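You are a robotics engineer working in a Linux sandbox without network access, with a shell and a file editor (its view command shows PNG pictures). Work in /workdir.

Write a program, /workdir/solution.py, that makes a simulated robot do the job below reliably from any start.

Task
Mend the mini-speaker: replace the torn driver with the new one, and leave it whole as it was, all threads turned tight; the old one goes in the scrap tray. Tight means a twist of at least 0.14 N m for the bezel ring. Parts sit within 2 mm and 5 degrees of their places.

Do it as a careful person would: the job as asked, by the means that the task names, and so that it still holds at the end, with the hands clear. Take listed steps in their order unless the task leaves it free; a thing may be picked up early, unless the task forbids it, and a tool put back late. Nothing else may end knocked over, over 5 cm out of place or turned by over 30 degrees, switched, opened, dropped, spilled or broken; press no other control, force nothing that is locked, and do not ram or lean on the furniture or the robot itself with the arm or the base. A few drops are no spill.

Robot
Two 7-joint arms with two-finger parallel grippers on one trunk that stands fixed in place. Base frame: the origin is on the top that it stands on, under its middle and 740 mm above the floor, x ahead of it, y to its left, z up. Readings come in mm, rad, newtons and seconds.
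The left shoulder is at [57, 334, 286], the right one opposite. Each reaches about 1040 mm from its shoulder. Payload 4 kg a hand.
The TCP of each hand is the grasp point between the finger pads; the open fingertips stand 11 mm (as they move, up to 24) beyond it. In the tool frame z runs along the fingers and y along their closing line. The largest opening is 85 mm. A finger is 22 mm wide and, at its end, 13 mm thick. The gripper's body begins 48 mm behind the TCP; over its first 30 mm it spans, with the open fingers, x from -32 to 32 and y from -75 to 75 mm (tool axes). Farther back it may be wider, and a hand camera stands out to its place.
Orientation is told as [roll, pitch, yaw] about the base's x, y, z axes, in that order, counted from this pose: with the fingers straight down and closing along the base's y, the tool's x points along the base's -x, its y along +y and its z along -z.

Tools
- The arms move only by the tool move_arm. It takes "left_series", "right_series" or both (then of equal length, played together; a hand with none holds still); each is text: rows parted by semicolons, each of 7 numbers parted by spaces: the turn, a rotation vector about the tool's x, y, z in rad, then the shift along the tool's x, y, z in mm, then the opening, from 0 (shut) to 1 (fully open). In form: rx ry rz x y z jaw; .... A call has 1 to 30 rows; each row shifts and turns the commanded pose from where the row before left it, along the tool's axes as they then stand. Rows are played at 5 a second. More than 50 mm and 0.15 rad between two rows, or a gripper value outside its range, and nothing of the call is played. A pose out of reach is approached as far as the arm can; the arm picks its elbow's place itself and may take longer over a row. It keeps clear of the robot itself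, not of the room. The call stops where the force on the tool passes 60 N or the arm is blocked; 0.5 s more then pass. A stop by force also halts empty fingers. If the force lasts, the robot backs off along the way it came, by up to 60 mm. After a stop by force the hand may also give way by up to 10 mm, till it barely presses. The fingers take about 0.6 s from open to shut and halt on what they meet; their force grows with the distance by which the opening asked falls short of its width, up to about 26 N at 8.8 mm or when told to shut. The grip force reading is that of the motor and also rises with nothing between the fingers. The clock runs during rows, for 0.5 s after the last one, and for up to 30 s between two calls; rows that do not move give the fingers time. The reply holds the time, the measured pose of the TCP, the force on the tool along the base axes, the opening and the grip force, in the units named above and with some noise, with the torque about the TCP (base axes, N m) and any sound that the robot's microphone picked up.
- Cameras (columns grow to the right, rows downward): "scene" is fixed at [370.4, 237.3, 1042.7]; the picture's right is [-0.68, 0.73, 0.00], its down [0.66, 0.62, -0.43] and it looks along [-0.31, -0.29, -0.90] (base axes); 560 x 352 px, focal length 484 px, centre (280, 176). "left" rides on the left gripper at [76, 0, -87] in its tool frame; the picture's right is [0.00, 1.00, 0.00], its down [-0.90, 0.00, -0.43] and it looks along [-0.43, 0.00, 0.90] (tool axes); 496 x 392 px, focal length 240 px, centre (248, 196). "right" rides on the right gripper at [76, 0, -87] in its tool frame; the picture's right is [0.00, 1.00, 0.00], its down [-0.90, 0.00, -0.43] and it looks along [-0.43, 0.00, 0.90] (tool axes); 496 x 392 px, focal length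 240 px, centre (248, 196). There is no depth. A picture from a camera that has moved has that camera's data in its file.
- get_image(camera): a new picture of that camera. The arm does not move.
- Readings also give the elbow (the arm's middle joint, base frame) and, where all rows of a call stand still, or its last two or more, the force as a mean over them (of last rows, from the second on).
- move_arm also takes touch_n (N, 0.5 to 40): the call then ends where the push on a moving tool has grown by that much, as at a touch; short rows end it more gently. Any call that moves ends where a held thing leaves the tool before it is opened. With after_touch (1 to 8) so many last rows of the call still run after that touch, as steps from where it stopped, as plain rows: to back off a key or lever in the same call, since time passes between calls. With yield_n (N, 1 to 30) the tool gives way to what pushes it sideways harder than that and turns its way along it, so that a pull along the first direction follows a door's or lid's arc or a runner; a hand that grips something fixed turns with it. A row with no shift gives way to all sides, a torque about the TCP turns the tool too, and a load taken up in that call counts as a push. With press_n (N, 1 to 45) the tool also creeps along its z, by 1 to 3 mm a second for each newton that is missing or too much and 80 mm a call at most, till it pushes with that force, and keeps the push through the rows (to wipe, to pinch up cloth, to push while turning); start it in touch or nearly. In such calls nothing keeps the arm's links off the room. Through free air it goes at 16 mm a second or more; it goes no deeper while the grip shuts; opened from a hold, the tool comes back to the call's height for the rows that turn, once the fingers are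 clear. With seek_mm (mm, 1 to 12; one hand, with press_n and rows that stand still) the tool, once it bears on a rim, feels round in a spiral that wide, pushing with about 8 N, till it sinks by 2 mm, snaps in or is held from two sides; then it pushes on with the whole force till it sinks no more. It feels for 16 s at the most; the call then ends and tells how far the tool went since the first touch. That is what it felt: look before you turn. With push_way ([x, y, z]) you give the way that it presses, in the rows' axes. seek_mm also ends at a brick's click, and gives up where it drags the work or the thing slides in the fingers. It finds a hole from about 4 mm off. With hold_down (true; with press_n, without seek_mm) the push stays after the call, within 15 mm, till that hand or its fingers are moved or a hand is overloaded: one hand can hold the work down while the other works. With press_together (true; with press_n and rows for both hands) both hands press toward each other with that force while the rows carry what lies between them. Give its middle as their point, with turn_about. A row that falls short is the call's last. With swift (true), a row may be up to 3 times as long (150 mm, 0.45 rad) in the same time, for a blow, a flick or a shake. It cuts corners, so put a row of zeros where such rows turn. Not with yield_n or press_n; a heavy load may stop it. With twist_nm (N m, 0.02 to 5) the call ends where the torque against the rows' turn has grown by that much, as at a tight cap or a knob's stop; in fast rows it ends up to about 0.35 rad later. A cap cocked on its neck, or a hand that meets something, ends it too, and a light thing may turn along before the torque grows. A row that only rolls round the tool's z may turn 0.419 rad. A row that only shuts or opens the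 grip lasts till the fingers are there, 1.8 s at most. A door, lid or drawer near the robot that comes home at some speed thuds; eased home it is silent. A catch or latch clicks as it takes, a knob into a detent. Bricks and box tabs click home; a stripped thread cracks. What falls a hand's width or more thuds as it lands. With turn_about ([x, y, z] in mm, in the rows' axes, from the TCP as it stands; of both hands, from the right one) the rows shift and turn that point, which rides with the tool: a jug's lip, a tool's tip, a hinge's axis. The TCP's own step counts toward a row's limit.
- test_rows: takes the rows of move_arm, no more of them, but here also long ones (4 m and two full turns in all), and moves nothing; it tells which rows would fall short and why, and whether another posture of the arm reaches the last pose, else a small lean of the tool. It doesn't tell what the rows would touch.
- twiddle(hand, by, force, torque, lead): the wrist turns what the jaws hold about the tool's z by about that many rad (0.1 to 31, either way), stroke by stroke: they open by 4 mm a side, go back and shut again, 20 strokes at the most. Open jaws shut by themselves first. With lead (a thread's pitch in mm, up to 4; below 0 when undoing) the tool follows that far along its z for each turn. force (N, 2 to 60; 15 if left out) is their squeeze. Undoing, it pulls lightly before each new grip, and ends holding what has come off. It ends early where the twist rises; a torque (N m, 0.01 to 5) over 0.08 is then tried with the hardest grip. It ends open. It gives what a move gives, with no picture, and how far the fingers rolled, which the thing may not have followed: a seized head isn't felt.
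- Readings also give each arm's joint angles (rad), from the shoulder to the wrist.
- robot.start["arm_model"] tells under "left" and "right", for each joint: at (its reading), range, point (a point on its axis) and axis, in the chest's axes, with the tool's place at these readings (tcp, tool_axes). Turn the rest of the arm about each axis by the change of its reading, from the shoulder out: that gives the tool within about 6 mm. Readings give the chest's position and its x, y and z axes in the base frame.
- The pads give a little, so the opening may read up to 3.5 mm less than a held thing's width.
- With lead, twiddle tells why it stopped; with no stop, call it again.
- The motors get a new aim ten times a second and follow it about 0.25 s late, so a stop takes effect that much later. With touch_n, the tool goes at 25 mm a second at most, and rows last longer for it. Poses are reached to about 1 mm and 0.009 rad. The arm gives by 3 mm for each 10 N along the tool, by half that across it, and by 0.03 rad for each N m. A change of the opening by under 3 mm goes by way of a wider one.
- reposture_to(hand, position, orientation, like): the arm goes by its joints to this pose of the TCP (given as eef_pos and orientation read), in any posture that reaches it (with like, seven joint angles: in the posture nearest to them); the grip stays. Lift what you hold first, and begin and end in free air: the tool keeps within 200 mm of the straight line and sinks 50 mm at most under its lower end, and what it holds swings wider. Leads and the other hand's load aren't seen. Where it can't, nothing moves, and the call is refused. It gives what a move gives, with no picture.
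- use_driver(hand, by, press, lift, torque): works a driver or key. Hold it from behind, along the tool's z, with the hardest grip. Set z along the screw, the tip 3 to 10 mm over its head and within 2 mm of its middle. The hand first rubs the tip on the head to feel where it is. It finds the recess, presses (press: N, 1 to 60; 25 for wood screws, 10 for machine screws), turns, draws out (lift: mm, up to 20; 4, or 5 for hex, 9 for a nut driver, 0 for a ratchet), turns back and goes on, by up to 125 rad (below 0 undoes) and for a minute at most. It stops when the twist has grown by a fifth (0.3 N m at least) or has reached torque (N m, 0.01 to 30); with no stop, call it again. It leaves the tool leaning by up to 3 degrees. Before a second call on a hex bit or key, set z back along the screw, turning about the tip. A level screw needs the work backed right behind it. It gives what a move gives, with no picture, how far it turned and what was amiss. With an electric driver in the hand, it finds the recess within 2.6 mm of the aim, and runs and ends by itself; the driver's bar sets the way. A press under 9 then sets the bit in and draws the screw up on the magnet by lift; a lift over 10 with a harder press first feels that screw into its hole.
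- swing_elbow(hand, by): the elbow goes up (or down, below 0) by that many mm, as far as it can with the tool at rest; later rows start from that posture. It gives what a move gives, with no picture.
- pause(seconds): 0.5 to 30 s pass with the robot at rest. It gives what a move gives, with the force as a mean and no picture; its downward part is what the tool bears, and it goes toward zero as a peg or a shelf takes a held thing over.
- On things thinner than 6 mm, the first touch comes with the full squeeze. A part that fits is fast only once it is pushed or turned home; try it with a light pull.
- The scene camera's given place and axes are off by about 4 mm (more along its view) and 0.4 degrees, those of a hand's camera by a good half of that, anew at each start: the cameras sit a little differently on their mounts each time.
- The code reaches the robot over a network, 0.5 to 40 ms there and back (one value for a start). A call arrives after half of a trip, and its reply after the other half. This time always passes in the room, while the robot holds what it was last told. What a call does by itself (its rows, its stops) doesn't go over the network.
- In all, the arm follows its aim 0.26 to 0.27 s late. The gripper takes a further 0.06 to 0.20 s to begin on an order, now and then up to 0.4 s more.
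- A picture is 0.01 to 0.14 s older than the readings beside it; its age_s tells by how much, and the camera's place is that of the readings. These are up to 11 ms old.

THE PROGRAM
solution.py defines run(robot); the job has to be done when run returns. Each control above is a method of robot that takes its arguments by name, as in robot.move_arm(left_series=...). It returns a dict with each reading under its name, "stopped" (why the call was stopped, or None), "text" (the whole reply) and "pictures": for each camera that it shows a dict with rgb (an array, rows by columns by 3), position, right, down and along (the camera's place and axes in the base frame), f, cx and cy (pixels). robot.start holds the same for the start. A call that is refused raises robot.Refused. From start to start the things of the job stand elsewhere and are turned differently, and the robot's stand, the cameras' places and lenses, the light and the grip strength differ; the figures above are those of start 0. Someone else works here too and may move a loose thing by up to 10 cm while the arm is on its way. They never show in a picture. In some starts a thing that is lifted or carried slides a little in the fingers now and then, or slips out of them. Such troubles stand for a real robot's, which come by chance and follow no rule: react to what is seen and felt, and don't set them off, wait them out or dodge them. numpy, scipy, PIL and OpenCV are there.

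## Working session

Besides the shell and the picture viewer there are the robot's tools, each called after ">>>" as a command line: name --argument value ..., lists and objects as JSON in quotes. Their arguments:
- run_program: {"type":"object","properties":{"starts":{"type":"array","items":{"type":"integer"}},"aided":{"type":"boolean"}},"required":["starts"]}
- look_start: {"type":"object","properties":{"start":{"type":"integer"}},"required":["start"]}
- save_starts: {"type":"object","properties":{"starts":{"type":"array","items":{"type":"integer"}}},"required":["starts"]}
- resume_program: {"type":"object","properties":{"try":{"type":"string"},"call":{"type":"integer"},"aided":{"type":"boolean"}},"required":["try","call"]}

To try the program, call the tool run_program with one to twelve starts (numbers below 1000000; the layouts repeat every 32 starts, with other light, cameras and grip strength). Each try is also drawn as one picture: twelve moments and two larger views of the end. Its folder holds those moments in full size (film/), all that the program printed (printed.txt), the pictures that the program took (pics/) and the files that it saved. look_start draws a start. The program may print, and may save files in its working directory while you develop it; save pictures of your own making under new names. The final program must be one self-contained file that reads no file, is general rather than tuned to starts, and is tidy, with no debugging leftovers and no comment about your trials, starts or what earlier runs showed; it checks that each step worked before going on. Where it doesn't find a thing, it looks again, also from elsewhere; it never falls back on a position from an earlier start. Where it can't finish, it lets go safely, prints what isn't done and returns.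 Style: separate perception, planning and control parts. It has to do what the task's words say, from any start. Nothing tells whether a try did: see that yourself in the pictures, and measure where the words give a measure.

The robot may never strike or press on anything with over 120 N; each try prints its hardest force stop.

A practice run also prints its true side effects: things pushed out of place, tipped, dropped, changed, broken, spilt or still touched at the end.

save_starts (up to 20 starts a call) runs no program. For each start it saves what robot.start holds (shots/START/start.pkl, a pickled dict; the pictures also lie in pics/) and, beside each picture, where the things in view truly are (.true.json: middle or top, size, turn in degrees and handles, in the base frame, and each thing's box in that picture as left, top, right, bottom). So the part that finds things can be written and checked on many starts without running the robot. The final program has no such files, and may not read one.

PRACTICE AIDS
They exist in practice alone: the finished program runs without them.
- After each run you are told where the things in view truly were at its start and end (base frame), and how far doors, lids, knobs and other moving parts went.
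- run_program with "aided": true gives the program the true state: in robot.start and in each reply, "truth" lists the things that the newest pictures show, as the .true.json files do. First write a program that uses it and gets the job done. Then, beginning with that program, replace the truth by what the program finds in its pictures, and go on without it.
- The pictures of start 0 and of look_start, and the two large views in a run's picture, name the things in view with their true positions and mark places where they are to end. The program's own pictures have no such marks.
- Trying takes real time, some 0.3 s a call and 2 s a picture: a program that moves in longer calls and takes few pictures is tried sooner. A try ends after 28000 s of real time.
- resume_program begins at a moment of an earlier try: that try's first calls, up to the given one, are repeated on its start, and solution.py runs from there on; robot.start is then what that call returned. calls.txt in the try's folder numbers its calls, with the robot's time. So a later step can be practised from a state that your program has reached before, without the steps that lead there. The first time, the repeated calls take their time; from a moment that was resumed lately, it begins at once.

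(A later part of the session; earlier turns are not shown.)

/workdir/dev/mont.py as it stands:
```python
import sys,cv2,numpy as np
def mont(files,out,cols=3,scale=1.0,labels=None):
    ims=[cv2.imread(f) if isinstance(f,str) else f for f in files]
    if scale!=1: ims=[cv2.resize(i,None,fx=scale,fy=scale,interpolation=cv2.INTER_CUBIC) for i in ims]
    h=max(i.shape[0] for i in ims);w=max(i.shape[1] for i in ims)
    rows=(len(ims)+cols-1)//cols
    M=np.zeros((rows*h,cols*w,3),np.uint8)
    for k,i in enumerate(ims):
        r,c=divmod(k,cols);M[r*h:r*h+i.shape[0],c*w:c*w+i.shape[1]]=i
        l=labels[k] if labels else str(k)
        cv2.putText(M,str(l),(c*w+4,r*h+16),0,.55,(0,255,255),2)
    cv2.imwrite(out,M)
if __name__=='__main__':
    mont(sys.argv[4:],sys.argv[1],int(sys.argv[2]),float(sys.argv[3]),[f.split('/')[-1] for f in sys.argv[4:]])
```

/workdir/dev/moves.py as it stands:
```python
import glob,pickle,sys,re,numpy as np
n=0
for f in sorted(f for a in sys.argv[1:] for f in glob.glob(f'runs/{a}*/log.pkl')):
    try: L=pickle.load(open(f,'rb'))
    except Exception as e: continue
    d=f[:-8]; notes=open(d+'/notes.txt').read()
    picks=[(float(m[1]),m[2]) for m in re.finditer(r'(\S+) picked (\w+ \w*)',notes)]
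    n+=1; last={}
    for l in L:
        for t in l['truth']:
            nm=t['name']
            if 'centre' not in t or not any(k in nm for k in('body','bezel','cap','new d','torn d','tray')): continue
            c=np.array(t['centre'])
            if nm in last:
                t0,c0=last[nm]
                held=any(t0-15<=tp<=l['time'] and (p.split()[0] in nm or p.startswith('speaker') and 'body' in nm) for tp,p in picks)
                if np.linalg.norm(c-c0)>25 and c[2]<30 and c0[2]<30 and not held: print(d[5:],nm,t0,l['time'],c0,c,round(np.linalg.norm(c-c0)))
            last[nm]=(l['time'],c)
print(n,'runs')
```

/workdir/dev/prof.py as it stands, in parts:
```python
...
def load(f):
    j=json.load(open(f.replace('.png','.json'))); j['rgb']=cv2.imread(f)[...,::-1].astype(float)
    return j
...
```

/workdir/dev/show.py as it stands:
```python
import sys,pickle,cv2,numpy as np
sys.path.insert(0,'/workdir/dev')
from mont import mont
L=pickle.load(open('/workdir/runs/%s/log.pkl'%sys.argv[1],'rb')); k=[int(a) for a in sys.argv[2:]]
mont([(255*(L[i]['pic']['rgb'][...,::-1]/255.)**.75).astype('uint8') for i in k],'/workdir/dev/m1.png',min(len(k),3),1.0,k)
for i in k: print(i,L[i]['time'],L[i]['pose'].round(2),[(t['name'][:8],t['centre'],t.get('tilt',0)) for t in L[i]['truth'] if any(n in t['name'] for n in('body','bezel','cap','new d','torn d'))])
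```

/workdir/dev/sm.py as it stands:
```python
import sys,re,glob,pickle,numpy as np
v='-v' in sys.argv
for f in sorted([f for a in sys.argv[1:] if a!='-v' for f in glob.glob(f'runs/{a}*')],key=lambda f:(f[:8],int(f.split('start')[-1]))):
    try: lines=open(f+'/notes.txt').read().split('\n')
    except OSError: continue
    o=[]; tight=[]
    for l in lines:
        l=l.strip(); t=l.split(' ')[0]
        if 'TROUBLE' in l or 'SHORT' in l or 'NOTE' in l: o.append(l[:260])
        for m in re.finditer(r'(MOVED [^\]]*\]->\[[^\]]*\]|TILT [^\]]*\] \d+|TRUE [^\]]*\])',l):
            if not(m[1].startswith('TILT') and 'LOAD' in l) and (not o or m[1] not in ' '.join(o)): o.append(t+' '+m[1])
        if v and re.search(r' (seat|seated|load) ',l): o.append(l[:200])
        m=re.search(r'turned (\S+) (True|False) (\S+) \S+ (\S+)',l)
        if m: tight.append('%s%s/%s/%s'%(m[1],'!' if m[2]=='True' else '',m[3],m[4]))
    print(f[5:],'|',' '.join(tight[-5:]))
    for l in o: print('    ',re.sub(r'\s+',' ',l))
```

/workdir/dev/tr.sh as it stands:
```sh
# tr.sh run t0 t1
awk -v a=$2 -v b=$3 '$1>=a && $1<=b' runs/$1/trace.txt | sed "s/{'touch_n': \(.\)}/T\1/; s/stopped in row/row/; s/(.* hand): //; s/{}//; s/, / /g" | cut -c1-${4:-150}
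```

>>> run_program --starts '[20,52,64,65,67,68,69,70,71,73,74,78]' --aided true

```text
start 20: the program ran to its end; ended at 651 s after 583 calls; force stops 0; side effects: none; picture: runs/044_start20/film.png
truly, at the start (base frame, mm): mini-speaker body middle [6.0, 189.0, 27.0], turned -78.0 degrees; new driver middle [222.0, -86.0, 14.0], turned 116.0 degrees; mesh cap middle [6.0, 189.0, 68.0], turned -78.0 degrees; bezel ring middle [6.0, 189.0, 61.0], turned -78.0 degrees; torn driver middle [6.0, 189.0, 53.0], turned -78.0 degrees; can scrap top [182.0, 121.0, 4.0], turned -38.0 degrees; leaflet middle [453.0, 134.0, 133.0], turned -80.0 degrees; cross screwdriver middle [250.0, 569.0, 101.0], turned -90.0 degrees; glue bottle middle [550.0, 520.0, 88.0], turned -90.0 degrees; electric cross screwdriver middle [249.0, 653.0, 159.0], turned -90.0 degrees; scrap tray middle [182.0, 121.0, 14.0], turned -38.0 degrees; lid middle [550.0, -280.0, 153.0], turned -70.0 degrees; penetrating oil can middle [550.0, -280.0, 81.0], turned -70.0 degrees
truly, at the end (base frame, mm): mini-speaker body middle [2.0, 197.0, 27.0], turned -77.0 degrees; new driver middle [1.0, 197.0, 53.0], turned 173.0 degrees; mesh cap middle [1.0, 197.0, 68.0], turned -79.0 degrees; bezel ring middle [2.0, 197.0, 61.0], turned -23.0 degrees; torn driver middle [179.0, 122.0, 18.0], turned -135.0 degrees; scrap tray middle [182.0, 121.0, 14.0], turned -38.0 degrees; leaflet middle [453.0, 134.0, 133.0], turned -80.0 degrees; glue bottle middle [550.0, 520.0, 88.0], turned -90.0 degrees

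start 52: the program ran to its end; ended at 638 s after 561 calls; force stops 0; side effects: none; picture: runs/044_start52/film.png
truly, at the start (base frame, mm): mini-speaker body middle [6.0, 189.0, 27.0], turned -78.0 degrees; new driver middle [222.0, -86.0, 14.0], turned 116.0 degrees; mesh cap middle [6.0, 189.0, 68.0], turned -78.0 degrees; bezel ring middle [6.0, 189.0, 61.0], turned -78.0 degrees; torn driver middle [6.0, 189.0, 53.0], turned -78.0 degrees; can scrap top [182.0, 121.0, 4.0], turned -38.0 degrees; glue bottle middle [550.0, 520.0, 88.0], turned -90.0 degrees; cross screwdriver middle [250.0, 569.0, 101.0], turned -90.0 degrees; leaflet middle [453.0, 133.0, 133.0], turned -80.0 degrees; electric cross screwdriver middle [249.0, 652.0, 159.0], turned -90.0 degrees; way bar (green end pushed in: it drives in; red: o middle [244.0, 652.0, 108.0], slid to 5.0 (shut -5.0, open 5.0); lid middle [550.0, -280.0, 153.0], turned -70.0 degrees; scrap tray middle [182.0, 121.0, 14.0], turned -38.0 degrees; penetrating oil can middle [550.0, -280.0, 81.0], turned -70.0 degrees
truly, at the end (base frame, mm): mini-speaker body middle [2.0, 198.0, 27.0], turned -77.0 degrees; new driver middle [2.0, 198.0, 53.0], turned 104.0 degrees; mesh cap middle [2.0, 199.0, 68.0], turned -76.0 degrees; bezel ring middle [2.0, 198.0, 61.0], turned 24.0 degrees; torn driver middle [183.0, 123.0, 18.0], turned -65.0 degrees; can scrap top [182.0, 121.0, 4.0], turned -38.0 degrees; scrap tray middle [182.0, 121.0, 14.0], turned -38.0 degrees; leaflet middle [453.0, 133.0, 133.0], turned -80.0 degrees; cross screwdriver middle [250.0, 569.0, 101.0], turned -90.0 degrees; glue bottle middle [550.0, 520.0, 88.0], turned -90.0 degrees
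truly, parts that move: way bar (green end pushed in: it drives in; red: o slides from -5 (shut) to 5 (open) mm: 5 at the start, 5 to 5 on the way, 5 at the end

start 64: the program ran to its end; ended at 544 s after 463 calls; force stops 0; side effects: none; picture: runs/044_start64/film.png
truly, at the start (base frame, mm): mini-speaker body middle [116.0, 34.0, 27.0], turned 92.0 degrees; new driver middle [38.0, 110.0, 14.0], turned -72.0 degrees; mesh cap middle [116.0, 34.0, 68.0], turned 92.0 degrees; bezel ring middle [116.0, 34.0, 61.0], turned 92.0 degrees; torn driver middle [116.0, 34.0, 53.0], turned 92.0 degrees; can scrap top [30.0, -160.0, 4.0], turned 90.0 degrees
truly, at the end (base frame, mm): mini-speaker body middle [139.0, 37.0, 27.0], turned 90.0 degrees; new driver middle [139.0, 37.0, 53.0], turned -102.0 degrees; mesh cap middle [139.0, 37.0, 68.0], turned 83.0 degrees; bezel ring middle [139.0, 37.0, 61.0], turned 145.0 degrees; torn driver middle [32.0, -148.0, 18.0], turned 73.0 degrees; can scrap top [30.0, -160.0, 4.0], turned 90.0 degrees; scrap tray middle [30.0, -160.0, 14.0], turned 90.0 degrees; leaflet middle [-216.0, -76.0, 133.0], turned 87.0 degrees

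start 65: the program ran to its end; ended at 545 s after 451 calls; force stops 0; side effects: none; picture: runs/044_start65/film.png
truly, at the start (base frame, mm): mini-speaker body middle [108.0, -10.0, 27.0], turned 31.0 degrees; new driver middle [7.0, 211.0, 14.0], turned 72.0 degrees; mesh cap middle [108.0, -10.0, 68.0], turned 31.0 degrees; bezel ring middle [108.0, -10.0, 61.0], turned 31.0 degrees; torn driver middle [108.0, -10.0, 53.0], turned 31.0 degrees; can scrap top [30.0, -160.0, 4.0], turned 90.0 degrees
truly, at the end (base frame, mm): mini-speaker body middle [138.0, -8.0, 27.0], turned 27.0 degrees; new driver middle [138.0, -9.0, 53.0], turned 67.0 degrees; mesh cap middle [138.0, -9.0, 68.0], turned 28.0 degrees; bezel ring middle [138.0, -8.0, 61.0], turned 109.0 degrees; torn driver middle [31.0, -152.0, 18.0], turned 23.0 degrees; can scrap top [30.0, -160.0, 4.0], turned 90.0 degrees; scrap tray middle [30.0, -160.0, 14.0], turned 90.0 degrees; leaflet middle [-275.0, -66.0, 133.0], turned 78.0 degrees

start 67: the program ran to its end; ended at 528 s after 460 calls; force stops 0; side effects: none; picture: runs/044_start67/film.png
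truly, at the start (base frame, mm): mini-speaker body middle [127.0, -137.0, 27.0], turned -114.0 degrees; new driver middle [214.0, -43.0, 14.0], turned 87.0 degrees; mesh cap middle [127.0, -137.0, 68.0], turned -114.0 degrees; bezel ring middle [127.0, -137.0, 61.0], turned -114.0 degrees; torn driver middle [127.0, -137.0, 53.0], turned -114.0 degrees; can scrap top [120.0, 110.0, 4.0], turned -90.0 degrees; lid middle [550.0, -480.0, 153.0], turned -70.0 degrees; leaflet middle [445.0, 12.0, 133.0], turned -106.0 degrees; penetrating oil can middle [550.0, -480.0, 81.0], turned -70.0 degrees
truly, at the end (base frame, mm): mini-speaker body middle [128.0, -144.0, 27.0], turned -116.0 degrees; new driver middle [128.0, -144.0, 53.0], turned 81.0 degrees; mesh cap middle [127.0, -144.0, 68.0], turned -176.0 degrees; bezel ring middle [128.0, -144.0, 61.0], turned 57.0 degrees; torn driver middle [120.0, 103.0, 18.0], turned -144.0 degrees; can scrap top [120.0, 110.0, 4.0], turned -90.0 degrees; scrap tray middle [120.0, 110.0, 14.0], turned -90.0 degrees; lid middle [550.0, -480.0, 153.0], turned -70.0 degrees; leaflet middle [445.0, 12.0, 133.0], turned -106.0 degrees; penetrating oil can middle [550.0, -480.0, 81.0], turned -70.0 degrees

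start 68: the program ran to its end; ended at 521 s after 437 calls; force stops 0; side effects: none; picture: runs/044_start68/film.png
truly, at the start (base frame, mm): mini-speaker body middle [145.0, -67.0, 27.0], turned 76.0 degrees; new driver middle [88.0, 56.0, 14.0], turned 126.0 degrees; mesh cap middle [145.0, -67.0, 68.0], turned 76.0 degrees; bezel ring middle [145.0, -67.0, 61.0], turned 76.0 degrees; torn driver middle [145.0, -67.0, 53.0], turned 76.0 degrees; can scrap top [18.0, -133.0, 4.0], turned 94.0 degrees
truly, at the end (base frame, mm): mini-speaker body middle [146.0, -69.0, 27.0], turned 76.0 degrees; new driver middle [146.0, -69.0, 53.0], turned 127.0 degrees; mesh cap middle [146.0, -69.0, 68.0], turned -44.0 degrees; bezel ring middle [146.0, -69.0, 61.0], turned -126.0 degrees; torn driver middle [18.0, -132.0, 18.0], turned 79.0 degrees; can scrap top [18.0, -133.0, 4.0], turned 94.0 degrees; scrap tray middle [18.0, -133.0, 14.0], turned 94.0 degrees; leaflet middle [-241.0, -59.0, 133.0], turned 77.0 degrees

start 69: the program ran to its end; ended at 536 s after 443 calls; force stops 0; side effects: none; picture: runs/044_start69/film.png
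truly, at the start (base frame, mm): mini-speaker body middle [101.0, -96.0, 27.0], turned -124.0 degrees; new driver middle [110.0, -213.0, 14.0], turned -146.0 degrees; mesh cap middle [101.0, -96.0, 68.0], turned -124.0 degrees; bezel ring middle [101.0, -96.0, 61.0], turned -124.0 degrees; can scrap top [120.0, 110.0, 4.0], turned -90.0 degrees; leaflet middle [422.0, -55.0, 133.0], turned -88.0 degrees; lid middle [550.0, -480.0, 153.0], turned -70.0 degrees; penetrating oil can middle [550.0, -480.0, 81.0], turned -70.0 degrees
truly, at the end (base frame, mm): mini-speaker body middle [111.0, -113.0, 27.0], turned -122.0 degrees; new driver middle [111.0, -113.0, 53.0], turned 173.0 degrees; mesh cap middle [111.0, -114.0, 68.0], turned 177.0 degrees; bezel ring middle [111.0, -113.0, 61.0], turned -20.0 degrees; torn driver middle [119.0, 103.0, 18.0], turned -180.0 degrees; can scrap top [120.0, 110.0, 4.0], turned -90.0 degrees; leaflet middle [343.0, -48.0, 133.0], turned -79.0 degrees; scrap tray middle [120.0, 110.0, 14.0], turned -90.0 degrees; lid middle [550.0, -480.0, 153.0], turned -70.0 degrees; penetrating oil can middle [550.0, -480.0, 81.0], turned -70.0 degrees
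truly, parts that move: way bar (green end pushed in: it drives in; red: o slides from -5 (shut) to 5 (open) mm: 5 at the start, 5 to 5 on the way, 5 at the end

start 70: the program ran to its end; ended at 635 s after 561 calls; force stops 0; side effects: none; picture: runs/044_start70/film.png
truly, at the start (base frame, mm): new driver middle [116.0, -184.0, 14.0], turned 8.0 degrees; mesh cap middle [109.0, 17.0, 68.0], turned -72.0 degrees; bezel ring middle [109.0, 17.0, 61.0], turned -72.0 degrees; torn driver middle [109.0, 17.0, 53.0], turned -72.0 degrees; can scrap top [70.0, 160.0, 4.0], turned -90.0 degrees; leaflet middle [297.0, -112.0, 133.0], turned -83.0 degrees; glue bottle middle [500.0, 370.0, 88.0], turned -90.0 degrees; lid middle [500.0, -430.0, 153.0], turned -70.0 degrees; cross screwdriver middle [200.0, 419.0, 101.0], turned -90.0 degrees; penetrating oil can middle [500.0, -430.0, 81.0], turned -70.0 degrees; electric cross screwdriver middle [199.0, 503.0, 159.0], turned -90.0 degrees
truly, at the end (base frame, mm): mini-speaker body middle [126.0, 16.0, 27.0], turned -76.0 degrees; new driver middle [126.0, 17.0, 53.0], turned -17.0 degrees; mesh cap middle [126.0, 17.0, 68.0], turned -67.0 degrees; bezel ring middle [126.0, 16.0, 61.0], turned -6.0 degrees; torn driver middle [71.0, 158.0, 18.0], turned -106.0 degrees; can scrap top [70.0, 160.0, 4.0], turned -90.0 degrees; scrap tray middle [70.0, 160.0, 14.0], turned -90.0 degrees; leaflet middle [310.0, -116.0, 133.0], turned -87.0 degrees; lid middle [500.0, -430.0, 153.0], turned -70.0 degrees; penetrating oil can middle [500.0, -430.0, 81.0], turned -70.0 degrees; cross screwdriver middle [200.0, 419.0, 101.0], turned -90.0 degrees

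start 71: the program ran to its end; ended at 539 s after 433 calls; force stops 0; side effects: none; picture: runs/044_start71/film.png
truly, at the start (base frame, mm): mini-speaker body middle [133.0, -14.0, 27.0], turned -141.0 degrees; new driver middle [185.0, -131.0, 14.0], turned 139.0 degrees; mesh cap middle [133.0, -14.0, 68.0], turned -141.0 degrees; bezel ring middle [133.0, -14.0, 61.0], turned -141.0 degrees; can scrap top [71.0, -194.0, 4.0], turned -102.0 degrees; lid middle [550.0, -480.0, 153.0], turned -70.0 degrees; penetrating oil can middle [550.0, -480.0, 81.0], turned -70.0 degrees; leaflet middle [393.0, -51.0, 133.0], turned -107.0 degrees; glue bottle middle [550.0, 320.0, 88.0], turned -90.0 degrees
truly, at the end (base frame, mm): mini-speaker body middle [132.0, -16.0, 27.0], turned -141.0 degrees; new driver middle [132.0, -16.0, 53.0], turned 135.0 degrees; mesh cap middle [132.0, -16.0, 68.0], turned -112.0 degrees; bezel ring middle [132.0, -16.0, 61.0], turned -3.0 degrees; torn driver middle [72.0, -189.0, 18.0], turned 61.0 degrees; can scrap top [71.0, -194.0, 4.0], turned -102.0 degrees; scrap tray middle [71.0, -194.0, 14.0], turned -102.0 degrees; leaflet middle [393.0, -51.0, 133.0], turned -107.0 degrees; lid middle [550.0, -480.0, 153.0], turned -70.0 degrees; cross screwdriver middle [250.0, 369.0, 101.0], turned -90.0 degrees; penetrating oil can middle [550.0, -480.0, 81.0], turned -70.0 degrees

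start 73: the program ran to its end; ended at 539 s after 442 calls; force stops 0; side effects: none; picture: runs/044_start73/film.png
truly, at the start (base frame, mm): mini-speaker body middle [95.0, -63.0, 27.0], turned -97.0 degrees; new driver middle [131.0, -156.0, 14.0], turned -70.0 degrees; mesh cap middle [95.0, -63.0, 68.0], turned -97.0 degrees; bezel ring middle [95.0, -63.0, 61.0], turned -97.0 degrees; torn driver middle [95.0, -63.0, 53.0], turned -97.0 degrees; can scrap top [70.0, 160.0, 4.0], turned -90.0 degrees; lid middle [500.0, -430.0, 153.0], turned -70.0 degrees; penetrating oil can middle [500.0, -430.0, 81.0], turned -70.0 degrees; leaflet middle [357.0, 58.0, 133.0], turned -96.0 degrees
truly, at the end (base frame, mm): mini-speaker body middle [115.0, -75.0, 27.0], turned -96.0 degrees; new driver middle [115.0, -75.0, 53.0], turned -73.0 degrees; mesh cap middle [114.0, -75.0, 68.0], turned 144.0 degrees; bezel ring middle [115.0, -75.0, 61.0], turned 13.0 degrees; torn driver middle [65.0, 151.0, 18.0], turned -82.0 degrees; can scrap top [70.0, 160.0, 4.0], turned -90.0 degrees; leaflet middle [357.0, 58.0, 133.0], turned -96.0 degrees; lid middle [500.0, -430.0, 153.0], turned -70.0 degrees; scrap tray middle [70.0, 160.0, 14.0], turned -90.0 degrees; penetrating oil can middle [500.0, -430.0, 81.0], turned -70.0 degrees

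start 74: the program ran to its end; ended at 528 s after 459 calls; force stops 0; side effects: none; picture: runs/044_start74/film.png
truly, at the start (base frame, mm): mini-speaker body middle [29.0, -160.0, 27.0], turned -88.0 degrees; new driver middle [38.0, -84.0, 14.0], turned 87.0 degrees; mesh cap middle [29.0, -160.0, 68.0], turned -88.0 degrees; bezel ring middle [29.0, -160.0, 61.0], turned -88.0 degrees; torn driver middle [29.0, -160.0, 53.0], turned -88.0 degrees; can scrap top [120.0, 160.0, 4.0], turned -90.0 degrees; leaflet middle [344.0, 0.0, 133.0], turned -75.0 degrees; lid middle [550.0, -430.0, 153.0], turned -70.0 degrees; penetrating oil can middle [550.0, -430.0, 81.0], turned -70.0 degrees; scrap tray middle [120.0, 160.0, 14.0], turned -90.0 degrees
truly, at the end (base frame, mm): mini-speaker body middle [30.0, -167.0, 27.0], turned -89.0 degrees; new driver middle [30.0, -167.0, 53.0], turned 123.0 degrees; mesh cap middle [30.0, -167.0, 68.0], turned -88.0 degrees; bezel ring middle [30.0, -167.0, 61.0], turned -3.0 degrees; torn driver middle [125.0, 151.0, 18.0], turned -107.0 degrees; can scrap top [120.0, 160.0, 4.0], turned -90.0 degrees; lid middle [550.0, -430.0, 153.0], turned -70.0 degrees; leaflet middle [344.0, 0.0, 133.0], turned -75.0 degrees; scrap tray middle [120.0, 160.0, 14.0], turned -90.0 degrees; penetrating oil can middle [550.0, -430.0, 81.0], turned -70.0 degrees

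start 78: the program ran to its end; ended at 1259 s after 1217 calls; force stops 0; side effects: none; picture: runs/044_start78/film.png
truly, at the start (base frame, mm): new driver middle [83.0, 99.0, 14.0], turned 74.0 degrees; mesh cap middle [52.0, 196.0, 68.0], turned -97.0 degrees; bezel ring middle [52.0, 196.0, 61.0], turned -97.0 degrees; torn driver middle [52.0, 196.0, 53.0], turned -97.0 degrees; can scrap top [210.0, 35.0, 4.0], turned 56.0 degrees; leaflet middle [446.0, 68.0, 133.0], turned -92.0 degrees; glue bottle middle [550.0, 520.0, 88.0], turned -90.0 degrees; cross screwdriver middle [250.0, 569.0, 101.0], turned -90.0 degrees; scrap tray middle [210.0, 35.0, 14.0], turned 56.0 degrees; electric cross screwdriver middle [249.0, 652.0, 159.0], turned -90.0 degrees; lid middle [550.0, -280.0, 153.0], turned -70.0 degrees; penetrating oil can middle [550.0, -280.0, 81.0], turned -70.0 degrees
truly, at the end (base frame, mm): mini-speaker body middle [34.0, 180.0, 27.0], turned -97.0 degrees; new driver middle [33.0, 179.0, 53.0], turned 93.0 degrees; mesh cap middle [33.0, 179.0, 68.0], turned -73.0 degrees; bezel ring middle [34.0, 180.0, 61.0], turned 8.0 degrees; torn driver middle [211.0, 38.0, 18.0], turned -105.0 degrees; can scrap top [210.0, 35.0, 4.0], turned 56.0 degrees; scrap tray middle [210.0, 35.0, 14.0], turned 56.0 degrees; leaflet middle [446.0, 68.0, 133.0], turned -92.0 degrees; cross screwdriver middle [250.0, 569.0, 101.0], turned -90.0 degrees; glue bottle middle [550.0, 520.0, 88.0], turned -90.0 degrees
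```

```bash
cd /workdir; python3 dev/sm.py 044 | grep -v -e TRUE -e "MOVED mini" -e "end th" -e "NOTE holds" | cut -c1-200 | head -80; python3 dev/moves.py 044
```

```text
044_start20 | -1.61/0.00/1.73 -0.83!/0.01/0.93 -0.02!/0.04/0.93 0.01!/0.02/0.94 -0.00!/-0.01/0.94
044_start52 | -1.81/-0.03/3.32 -1.59!/-0.04/1.75 -0.01!/0.07/1.75 0.01!/0.04/1.76 -0.00!/0.02/1.76
044_start64 | -0.34/0.03/3.04 -2.12!/-0.02/0.94 -0.00!/0.07/0.94 0.00!/0.01/0.96 -0.01!/0.00/0.94
     302.5 TROUBLE the new driver slipped from the fingers ['seat', 'hover_over', 'go', 'follow_route', 'check_grip']
     305.5 MOVED new driver [ 38. 110. 14.]->[ 29. 123. 14.]
044_start65 | -0.87/-0.04/3.05 -1.66!/0.04/1.41 -0.00!/0.04/1.41 0.01!/0.04/1.43 -0.01!/0.03/1.43
044_start67 | -0.33/0.03/3.98 -0.70!/0.01/3.26 -0.25!/0.03/3.02 0.00!/0.04/3.04 -0.01!/0.02/3.04
044_start68 | -0.34/0.05/3.67 -0.67!/0.03/3.00 -0.25!/0.05/2.78 0.00!/0.02/2.78 -0.00!/0.06/2.78
     274.6 MOVED new driver [88. 56. 14.]->[142. 132. 14.]
044_start69 | -0.33/0.03/3.89 -2.15!/-0.01/1.76 -0.00!/-0.01/1.76 0.00!/-0.04/1.78 -0.00!/0.03/1.76
044_start70 | -1.09/0.00/1.73 -0.52!/0.12/1.20 -0.01!/0.04/1.20 0.01!/-0.03/1.22 -0.01!/0.05/1.22
     374.6 TROUBLE the bezel ring slipped from the fingers ['seat', 'hover_over', 'go', 'follow_route', 'check_grip']
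044_start71 | -2.18/0.02/9.62 -0.69!/0.03/8.94 -0.25!/0.07/8.69 0.00!/-0.01/8.71 -0.01!/0.00/8.69
     8.0 NOTE tangled [ 419.3 -300.6 420.8 0. 0. -1.57] [-2.431, -0.171, -2.286, 1.358, -0.129, 1.669, 1.7]
     15.1 NOTE untangled [ 420.4 -300.2 420.3 -0. 0. -1.57] [-0.002, 0.12, -0.091, 1.367, 0.007, 1.658, 1.48]
044_start73 | -0.35/0.03/2.78 -0.91!/-0.06/1.90 -0.01!/0.00/1.88 0.00!/0.01/1.88 -0.00!/-0.03/1.88
044_start74 | -0.33/0.05/3.05 -1.57!/0.01/1.50 -0.01!/-0.01/1.50 0.00!/-0.03/1.52 -0.00!/-0.03/1.50
044_start78 | -1.44/0.02/2.34 -0.55!/0.05/1.82 -0.01!/0.04/1.82 -0.00!/0.02/1.83 -0.01!/0.05/1.83
     420.7 TROUBLE the bezel ring does not go into its seat ['run', 'run', 'work', 'bring', 'seat']
     453.7 TROUBLE the bezel ring slipped from the fingers ['seat', 'hover_over', 'go', 'follow_route', 'check_grip']
     500.5 TROUBLE the bezel ring does not go into its seat ['run', 'run', 'work', 'bring', 'seat']
     623.2 TROUBLE the bezel ring does not go into its seat ['run', 'run', 'work', 'bring', 'seat']
     682.3 TROUBLE the bezel ring does not go into its seat ['run', 'run', 'work', 'bring', 'seat']
     799.7 TROUBLE the bezel ring does not go into its seat ['run', 'run', 'work', 'bring', 'seat']
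     857.9 TROUBLE the bezel ring does not go into its seat ['run', 'run', 'work', 'bring', 'seat']
     940.7 TROUBLE the mesh cap does not go into its seat ['run', 'run', 'work', 'bring', 'seat']
044_start68 new driver 262.9 274.6 [88. 56. 14.] [142. 132.  14.] 93
12 runs
```

```bash
cd /workdir; grep -v -e turned -e gauge runs/044_start78/notes.txt | sed -e 's/torn \[[^]]*\] err \[[^]]*\]//' -e 's/tray \[[^]]*\]//' | cut -c1-170 | sed -n '/done lay the mesh/,/fit the bezel/p' | grep -e spea -e seat -e picked -e TROUB | head -90
```

```text
 259.0 look 17 new  [ 84.6 100.2   0. ] err [1.6 1.2] spea [ 34.9 165.6  -0. ] err [0.9 1.6] mesh [230.4 241.8  -0. ] err [0.4 1.8]
 273.9 picked torn driver 46.90
 317.6 picked new driver 46.90
 321.0 look 22 spea [ 36.2 166.7  -0. ] err [0.2 1.7] mesh [230.5 242.1  -0. ] err [0.5 2.1] LOAD new  46.9
 334.7 seat new driver [0.46 0.72 2.3 ] 1.10 46.90
 340.8 look 23 spea [ 37.6 168.   -0. ] err [0.6 1. ] mesh [230.2 241.7  -0. ] err [0.2 1.7]
 340.8 seated new driver [ 0.08  0.41 -0.32] 0.99 0.00
 356.1 picked mesh cap 47.70
 362.6 look 25 spea [ 37.4 168.2  -0. ] err [0.4 1.2] LOAD mesh 47.3
 370.4 seat mesh cap [-0.84 -1.05  0.2 ] 0.10 47.30
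 375.5 look 26 spea [ 37.4 168.1  -0. ] err [0.4 1.1]
 375.5 seated mesh cap [ 0.4  -0.   -1.41] 0.90 0.50
 381.1 look 27 spea [ 37.5 167.7  -0. ] err [0.5 0.7] beze [150.6 172.   -0. ] err [0.6 2. ]
 393.3 picked bezel ring 58.60
 396.6 look 28 spea [ 37.4 168.   -0. ] err [0.4 1. ] LOAD beze 58.6
 409.1 seat bezel ring [-0.86  0.24  3.3 ] -0.10 58.60
 420.7 TROUBLE the bezel ring does not go into its seat ['run', 'run', 'work', 'bring', 'seat']
 422.6 look 29 spea [ 37.9 169.5  -0. ] err [0.9 1.5] LOAD beze 58.6
 439.5 look 30 spea [ 37.7 169.1  -0. ] err [0.7 1.1] beze [141.1 162.    0. ] err [1.1 1. ]
 442.9 look 31 spea [ 37.5 169.3  -0. ] err [0.5 1.3] beze [140.6 162.2   0. ] err [0.6 1.2]
 451.7 picked bezel ring 58.90
 453.7 TROUBLE the bezel ring slipped from the fingers ['seat', 'hover_over', 'go', 'follow_route', 'check_grip']
 456.9 seated bezel ring [0.71 0.44 1.58] 0.34 0.89
 456.9 look 32 spea [ 37.7 169.3  -0. ] err [0.7 1.3]  beze [106.7 108.7   0. ] err [0.7 1.7] 
 463.4 look 33 spea [ 38.1 169.3  -0. ] err [1.1 1.3] beze [106.9 108.8  -0. ] err [0.9 1.8]
 475.1 picked bezel ring 58.60
 478.4 look 34 spea [ 37.7 169.5  -0. ] err [0.7 1.5] LOAD beze 58.6
 489.9 seat bezel ring [0.55 0.94 5.  ] 0.80 58.60
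 500.5 TROUBLE the bezel ring does not go into its seat ['run', 'run', 'work', 'bring', 'seat']
 502.4 look 35 spea [ 37.6 169.7  -0. ] err [0.6 1.7] LOAD beze 58.6
 519.0 look 36 spea [ 37.6 169.2  -0. ] err [0.6 1.2] beze [140.6 161.7   0. ] err [0.6 1.7]
 523.5 look 37 spea [ 37.5 169.7  -0. ] err [0.5 1.7] beze [140.1 162.3   0. ] err [0.1 2.3]
 534.4 picked mesh cap 47.00
 564.9 picked mesh cap 46.60
 570.3 look 40 spea [ 38.2 170.4  -0. ] err [0.2 1.4] LOAD mesh 46.6
 577.4 seat mesh cap [ 0.37 -0.11 -0.1 ] 1.80 46.60
 582.0 look 41 spea [ 38.1 170.7  -0. ] err [0.1 1.7] beze [139.9 162.3   0. ] err [-0.1  2.3]
 582.0 seated mesh cap [ 1.25  0.38 -1.01] 0.89 0.51
 587.5 look 42 spea [ 38.5 170.3  -0. ] err [0.5 1.3] beze [140.8 161.7   0. ] err [0.8 1.7]
 596.9 picked bezel ring 58.80
 600.2 look 43 spea [ 38.5 170.7  -0. ] err [0.5 1.7] LOAD beze 58.8
 612.5 seat bezel ring [-0.51  0.31  3.9 ] -0.30 58.80
 623.2 TROUBLE the bezel ring does not go into its seat ['run', 'run', 'work', 'bring', 'seat']
 625.1 look 44 spea [ 38.4 171.3  -0. ] err [0.4 1.3] LOAD beze 58.8
 642.1 look 45 spea [ 38.3 171.   -0. ] err [0.3 1. ] beze [140.9 160.8   0. ] err [0.9 1.8]
 645.4 look 46 spea [ 38.4 170.9  -0. ] err [0.4 0.9] beze [141.2 160.7   0. ] err [1.2 1.7]
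 655.1 picked bezel ring 58.70
 658.4 look 47 spea [ 38.3 171.3  -0. ] err [0.3 1.3] LOAD beze 58.7
 670.7 seat bezel ring [-0.39 -0.7   4.2 ] -1.00 58.70
 682.3 TROUBLE the bezel ring does not go into its seat ['run', 'run', 'work', 'bring', 'seat']
 684.2 look 48 spea [ 38.7 171.6  -0. ] err [0.7 1.6] LOAD beze 58.7
 701.0 look 49 spea [ 38.7 171.5  -0. ] err [0.7 1.5] beze [140.4 162.   -0. ] err [0.4 2. ]
 705.4 look 50 spea [ 38.8 171.9  -0. ] err [0.8 1.9] beze [140.1 162.5   0. ] err [0.1 2.5]
 715.2 picked mesh cap 47.90
 745.0 picked mesh cap 47.90
 750.2 look 53 spea [ 38.9 171.7  -0. ] err [0.9 1.7] LOAD mesh 47.9
 758.2 seat mesh cap [-0.31  0.24  0.9 ] -0.80 47.90
 763.0 look 54 spea [ 39. 172.  -0.] err [1. 1.] beze [140.3 162.3   0. ] err [0.3 2.3]
 763.0 seated mesh cap [ 0.77  0.68 -1.24] 0.91 0.55
 768.3 look 55 spea [ 39.  171.9   0. ] err [1.  0.9] beze [140.8 161.9   0. ] err [0.8 1.9]
 775.6 picked bezel ring 58.50
 779.0 look 56 spea [ 38.8 172.2  -0. ] err [0.8 1.2] LOAD beze 58.5
 789.2 seat bezel ring [ 0.15  0.62 10.4 ] 0.00 58.50
 799.7 TROUBLE the bezel ring does not go into its seat ['run', 'run', 'work', 'bring', 'seat']
 801.6 look 57 spea [ 38.8 172.3  -0. ] err [0.8 1.3] LOAD beze 58.5
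 816.6 look 58 spea [ 38.7 171.8  -0. ] err [0.7 0.8] beze [139.7 162.4  -0. ] err [0.7 1.4]
 820.0 look 59 spea [ 38.9 171.8  -0. ] err [0.9 0.8] beze [139.9 162.3  -0. ] err [0.9 1.3]
 831.5 picked bezel ring 58.60
 834.8 look 60 spea [ 38.6 172.3  -0. ] err [0.6 1.3] LOAD beze 58.6
 847.2 seat bezel ring [-0.08 -0.54  3.7 ] -0.50 58.60
 857.9 TROUBLE the bezel ring does not go into its seat ['run', 'run', 'work', 'bring', 'seat']
 859.8 look 61 spea [ 38.6 172.4  -0. ] err [0.6 1.4] LOAD beze 58.6
 876.6 look 62 spea [ 38.6 171.9  -0. ] err [0.6 0.9] beze [139.9 161.8   0. ] err [-0.1  1.8]
 880.8 look 63 spea [ 39.  172.2  -0. ] err [1.  1.2] beze [140.2 162.    0. ] err [0.2 2. ]
 890.9 picked mesh cap 47.50
 920.6 picked mesh cap 47.70
 925.8 look 66 spea [ 39.4 172.6  -0. ] err [0.4 1.6] LOAD mesh 46.9
 938.9 seat mesh cap [-0.4 -0.2  2.7] -0.30 46.90
 940.7 TROUBLE the mesh cap does not go into its seat ['run', 'run', 'work', 'bring', 'seat']
 942.8 look 67 spea [ 39.2 172.7  -0. ] err [0.2 1.7] LOAD mesh 46.9
 972.3 picked mesh cap 47.80
 976.2 look 70 spea [ 38.4 172.2  -0. ] err [-0.6  1.2]  LOAD mesh 47.8
 987.0 seat mesh cap [-0.07  0.53 -0.2 ] 0.90 47.80
 992.0 look 71 spea [ 38.2 172.8  -0. ] err [-0.8  0.8]  beze [138.9 161.7   0. ] err [-1.1  1.7]
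 992.0 seated mesh cap [ 0.32  1.12 -1.24] 0.85 0.64
 997.5 look 72 spea [ 38.2 172.3  -0. ] err [-0.8  0.3]  beze [139.1 161.3   0. ] err [-0.9  1.3]
1007.5 picked bezel ring 58.60
1010.8 look 73 spea [ 38.1 172.8  -0. ] err [-0.9  0.8]   LOAD beze 58.6
1023.7 seat bezel ring [ 0.11 -0.48  2.1 ] -2.70 58.60
1040.7 look 74 spea [ 37.7 174.6   2.6] err [-0.3  0.6]
```

```bash
cd /workdir; sh dev/tr.sh 044_start78 398 412 200; cat > dev/leaf.py <<'EOF'
import sys,glob,pickle,numpy as np
for f in sorted(f for a in sys.argv[1:] for f in glob.glob(f'/workdir/runs/{a}*/log.pkl')):
    try: L=pickle.load(open(f,'rb'))
    except Exception: continue
    last={}
    for l in L:
        for t in l['truth']:
            if any(k in t['name'] for k in ('leaflet','oil','glue','screwdriver')) and 'centre' in t:
                c=np.array(t['centre']); key=(t['name'],c[1]>700)
                if key in last and np.linalg.norm(c-last[key][1])>2.5: print(f.split('/')[-2],t['name'],last[key][0],l['time'],last[key][1],c)
                last[key]=(l['time'],c)
EOF
python3 dev/leaf.py 03 04
```

```text
398.1 r [37.9 167.1 117.0] [0.002 0.005 -0.697] F [-0.5 -0.6 0.6] M 0.01 w 58.6 el 607 q [ 1.3  0.7 -0.5  1.6  0.4  0.9  0.5]   
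398.8 r [37.7 167.3 113.7] [0.002 0.005 -0.697] F [-0.7 0.5 -0.7] M -0.01 w 58.6 el 608 q [ 1.3  0.7 -0.5  1.6  0.4  0.9  0.5] T3  
399.5 r [38.0 166.8 111.0] [0.002 0.005 -0.697] F [0.1 -0.3 -0.5] M -0.01 w 58.6 el 606 q [ 1.3  0.7 -0.5  1.6  0.4  0.9  0.5] T3  
400.3 r [36.9 168.2 108.8] [-0.002 -0.002 -0.696] F [-0.6 0.3 0.1] M -0.01 w 58.6 el 603 q [ 1.3  0.7 -0.5  1.6  0.4  0.9  0.5] T3  
401.0 r [37.0 168.3 104.5] [-0.002 -0.002 -0.696] F [-0.4 -0.2 -0.6] M 0.02 w 58.6 el 604 q [ 1.3  0.7 -0.5  1.6  0.4  0.9  0.5] T3  
401.9 r [36.9 168.2 102.7] [0.002 0.004 -0.696] F [0.5 -0.4 -0.3] M 0.01 w 58.6 el 600 q [ 1.3  0.7 -0.5  1.6  0.4  0.9  0.5] T3  
402.6 r [37.5 167.6 100.4] [0.002 0.005 -0.696] F [-0.3 0.6 0.0] M -0.02 w 58.6 el 599 q [ 1.3  0.7 -0.5  1.6  0.4  0.9  0.5] T3  
403.4 r [37.9 166.6 96.6] [0.002 0.005 -0.696] F [-0.3 -0.2 -0.4] M 0.0 w 58.6 el 597 q [ 1.3  0.7 -0.5  1.6  0.4  0.9  0.5] T3  
404.3 r [37.3 168.2 94.8] [-0.002 -0.002 -0.697] F [1.0 0.0 -0.9] M 0.01 w 58.6 el 595 q [ 1.3  0.7 -0.5  1.6  0.4  0.9  0.5] T3  
405.0 r [37.5 168.3 92.4] [-0.003 -0.002 -0.697] F [0.1 -1.1 -0.3] M 0.0 w 58.6 el 600 q [ 1.3  0.8 -0.5  1.6  0.4  0.9  0.5] T3  
405.9 r [37.1 167.9 88.2] [0.001 0.005 -0.698] F [-0.5 -0.2 -0.9] M 0.01 w 58.6 el 595 q [ 1.3  0.8 -0.5  1.6  0.4  0.9  0.5] T3  
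406.6 r [36.4 168.5 86.4] [0.001 0.005 -0.698] F [-0.7 -0.1 -0.8] M -0.01 w 58.6 el 594 q [ 1.3  0.8 -0.5  1.6  0.4  0.9  0.5] T3  
407.4 r [36.7 167.7 84.1] [0.001 0.005 -0.698] F [0.8 0.6 -1.1] M -0.01 w 58.6 el 597 q [ 1.3  0.8 -0.5  1.6  0.4  0.9  0.5] T3  
408.1 r [36.3 168.3 80.9] [-0.002 0.0 -0.698] F [0.0 -0.8 -0.6] M -0.01 w 58.6 el 592 q [ 1.3  0.8 -0.5  1.6  0.4  0.9  0.5] T3  
409.1 r [36.4 168.3 80.2] [-0.002 -0.002 -0.698] F [0.5 0.4 -0.1] M -0.01 w 58.6 el 590 q [ 1.3  0.8 -0.5  1.6  0.4  0.9  0.5] T3 row 1 the force on the tool changed by as much as was a 
410.0 r [37.9 167.5 85.7] [-0.002 0.0 -0.698] F [-0.7 -0.3 -0.2] M -0.01 w 58.6 el 594 q [ 1.3  0.8 -0.5  1.6  0.4  0.9  0.5]   
410.8 r [37.8 167.7 85.7] [-0.002 0.0 -0.698] F [-0.6 0.5 0.1] M 0.01 w 58.6 el 594 q [ 1.3  0.8 -0.5  1.6  0.4  0.9  0.5]   
411.5 r [37.8 167.6 85.7] [-0.002 0.0 -0.698] F [-0.3 2.0 -0.6] M -0.01 w 58.6 el 594 q [ 1.3  0.8 -0.5  1.6  0.4  0.9  0.5]   
042_start6 leaflet 179.6 208.1 [ 297. -112.  133.] [360. -98. 133.]
042_start6 leaflet 366.8 381.8 [360. -98. 133.] [ 370. -101.  133.]
042_start9 leaflet 280.2 295.3 [357.  58. 133.] [365.  57. 133.]
042_start9 leaflet 295.3 320.6 [365.  57. 133.] [381.  64. 133.]
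044_start69 leaflet 11.1 17.5 [265. -69. 162.] [343. -48. 133.]
044_start70 leaflet 175.0 216.3 [ 297. -112.  133.] [ 308. -111.  133.]
044_start70 leaflet 216.3 221.4 [ 308. -111.  133.] [ 305. -119.  133.]
044_start70 leaflet 353.9 360.1 [ 305. -119.  133.] [ 310. -116.  133.]
```

```bash
cd /workdir; sh dev/tr.sh 044_start69 0 19 260; head -5 runs/044_start69/notes.txt | cut -c1-250; python3 dev/show.py 044_start69 0 1
```

```text
6.7 r [414.5 -317.3 412.1] [0.002 -0.002 -2.126] F [0.8 -0.5 -0.2] M 0.0 w 85.1 el 705 q [ 0.1  0.1  0.   1.4 -0.   1.6  1. ]   
8.0 r [419.4 -299.5 421.7] [0.004 -0.002 -1.569] F [0.0 0.6 0.4] M -0.04 w 85.1 el 702 q [ 0.1  0.1 -0.   1.4  0.   1.7  1.5]   
10.3 l [249.5 -112.7 314.8] [-0.005 0.496 0.297] F [1.1 0.1 0.9] M 0.0 w 85.1 el 642 q [ 0.6  0.6 -0.4  1.2 -0.3  1.5  1.9]   
11.1 l [250.0 -112.6 314.6] [-0.004 0.497 0.297] F [0.5 0.8 0.4] M -0.03 w 85.1 el 644 q [ 0.6  0.6 -0.4  1.2 -0.3  1.5  1.9]   
16.8 l [249.1 112.1 317.1] [0.002 0.506 0.304] F [0.8 1.1 0.1] M -0.01 w 85.1 el 696 q [ 0.1  0.2 -0.4  1.7 -0.3  1.6  2.3]   
17.5 l [249.1 111.4 317.3] [0.003 0.506 0.302] F [0.8 -0.8 -0.4] M -0.01 w 85.1 el 698 q [ 0.2  0.2 -0.4  1.7 -0.3  1.6  2.3]   
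  11.1 look 0 spea [ 98.7 -98.4  -2. ] err [-2.3 -2.4] new  [ 104.9 -217.7  -11.3] err [-5.1 -4.7] tray [119. 104.]
  17.5 look 1 spea [ 97.7 -99.2  -5.5] err [-3.3 -3.2] new  [ 106.7 -217.7   -5.1] err [-3.3 -4.7] tray [119. 108.]
  23.2 look 2 spea [ 99.6 -96.4  -4.9] err [-1.4 -0.4] new  [ 108.9 -213.4   -3.5] err [-1.1 -0.4]
  32.1 look 3 spea [100.6 -94.8  -5.8] err [-0.4  1.2] new  [ 109.8 -213.5   -6.5] err [-0.2 -0.5] tray [120. 105.]
  34.5 look 4 spea [100.7 -94.7  -5.2] err [-0.3  1.3] new  [ 110.2 -212.    -4. ] err [0.2 1. ]
0 11.1 [ 2.500e+02 -1.126e+02  3.146e+02 -0.000e+00  5.000e-01  3.000e-01] [('mini-spe', [101.0, -96.0, 27.0], 0), ('new driv', [110.0, -213.0, 14.0], 0), ('mesh cap', [101.0, -96.0, 68.0], 0), ('bezel ri', [101.0, -96.0, 61.0], 0), ('torn dri', [101.0, -96.0, 53.0], 0)]
1 17.5 [2.491e+02 1.114e+02 3.173e+02 0.000e+00 5.100e-01 3.000e-01] [('mini-spe', [101.0, -96.0, 27.0], 0), ('new driv', [110.0, -213.0, 14.0], 0), ('mesh cap', [101.0, -96.0, 68.0], 0), ('bezel ri', [101.0, -96.0, 61.0], 0), ('torn dri', [101.0, -96.0, 53.0], 0)]
```

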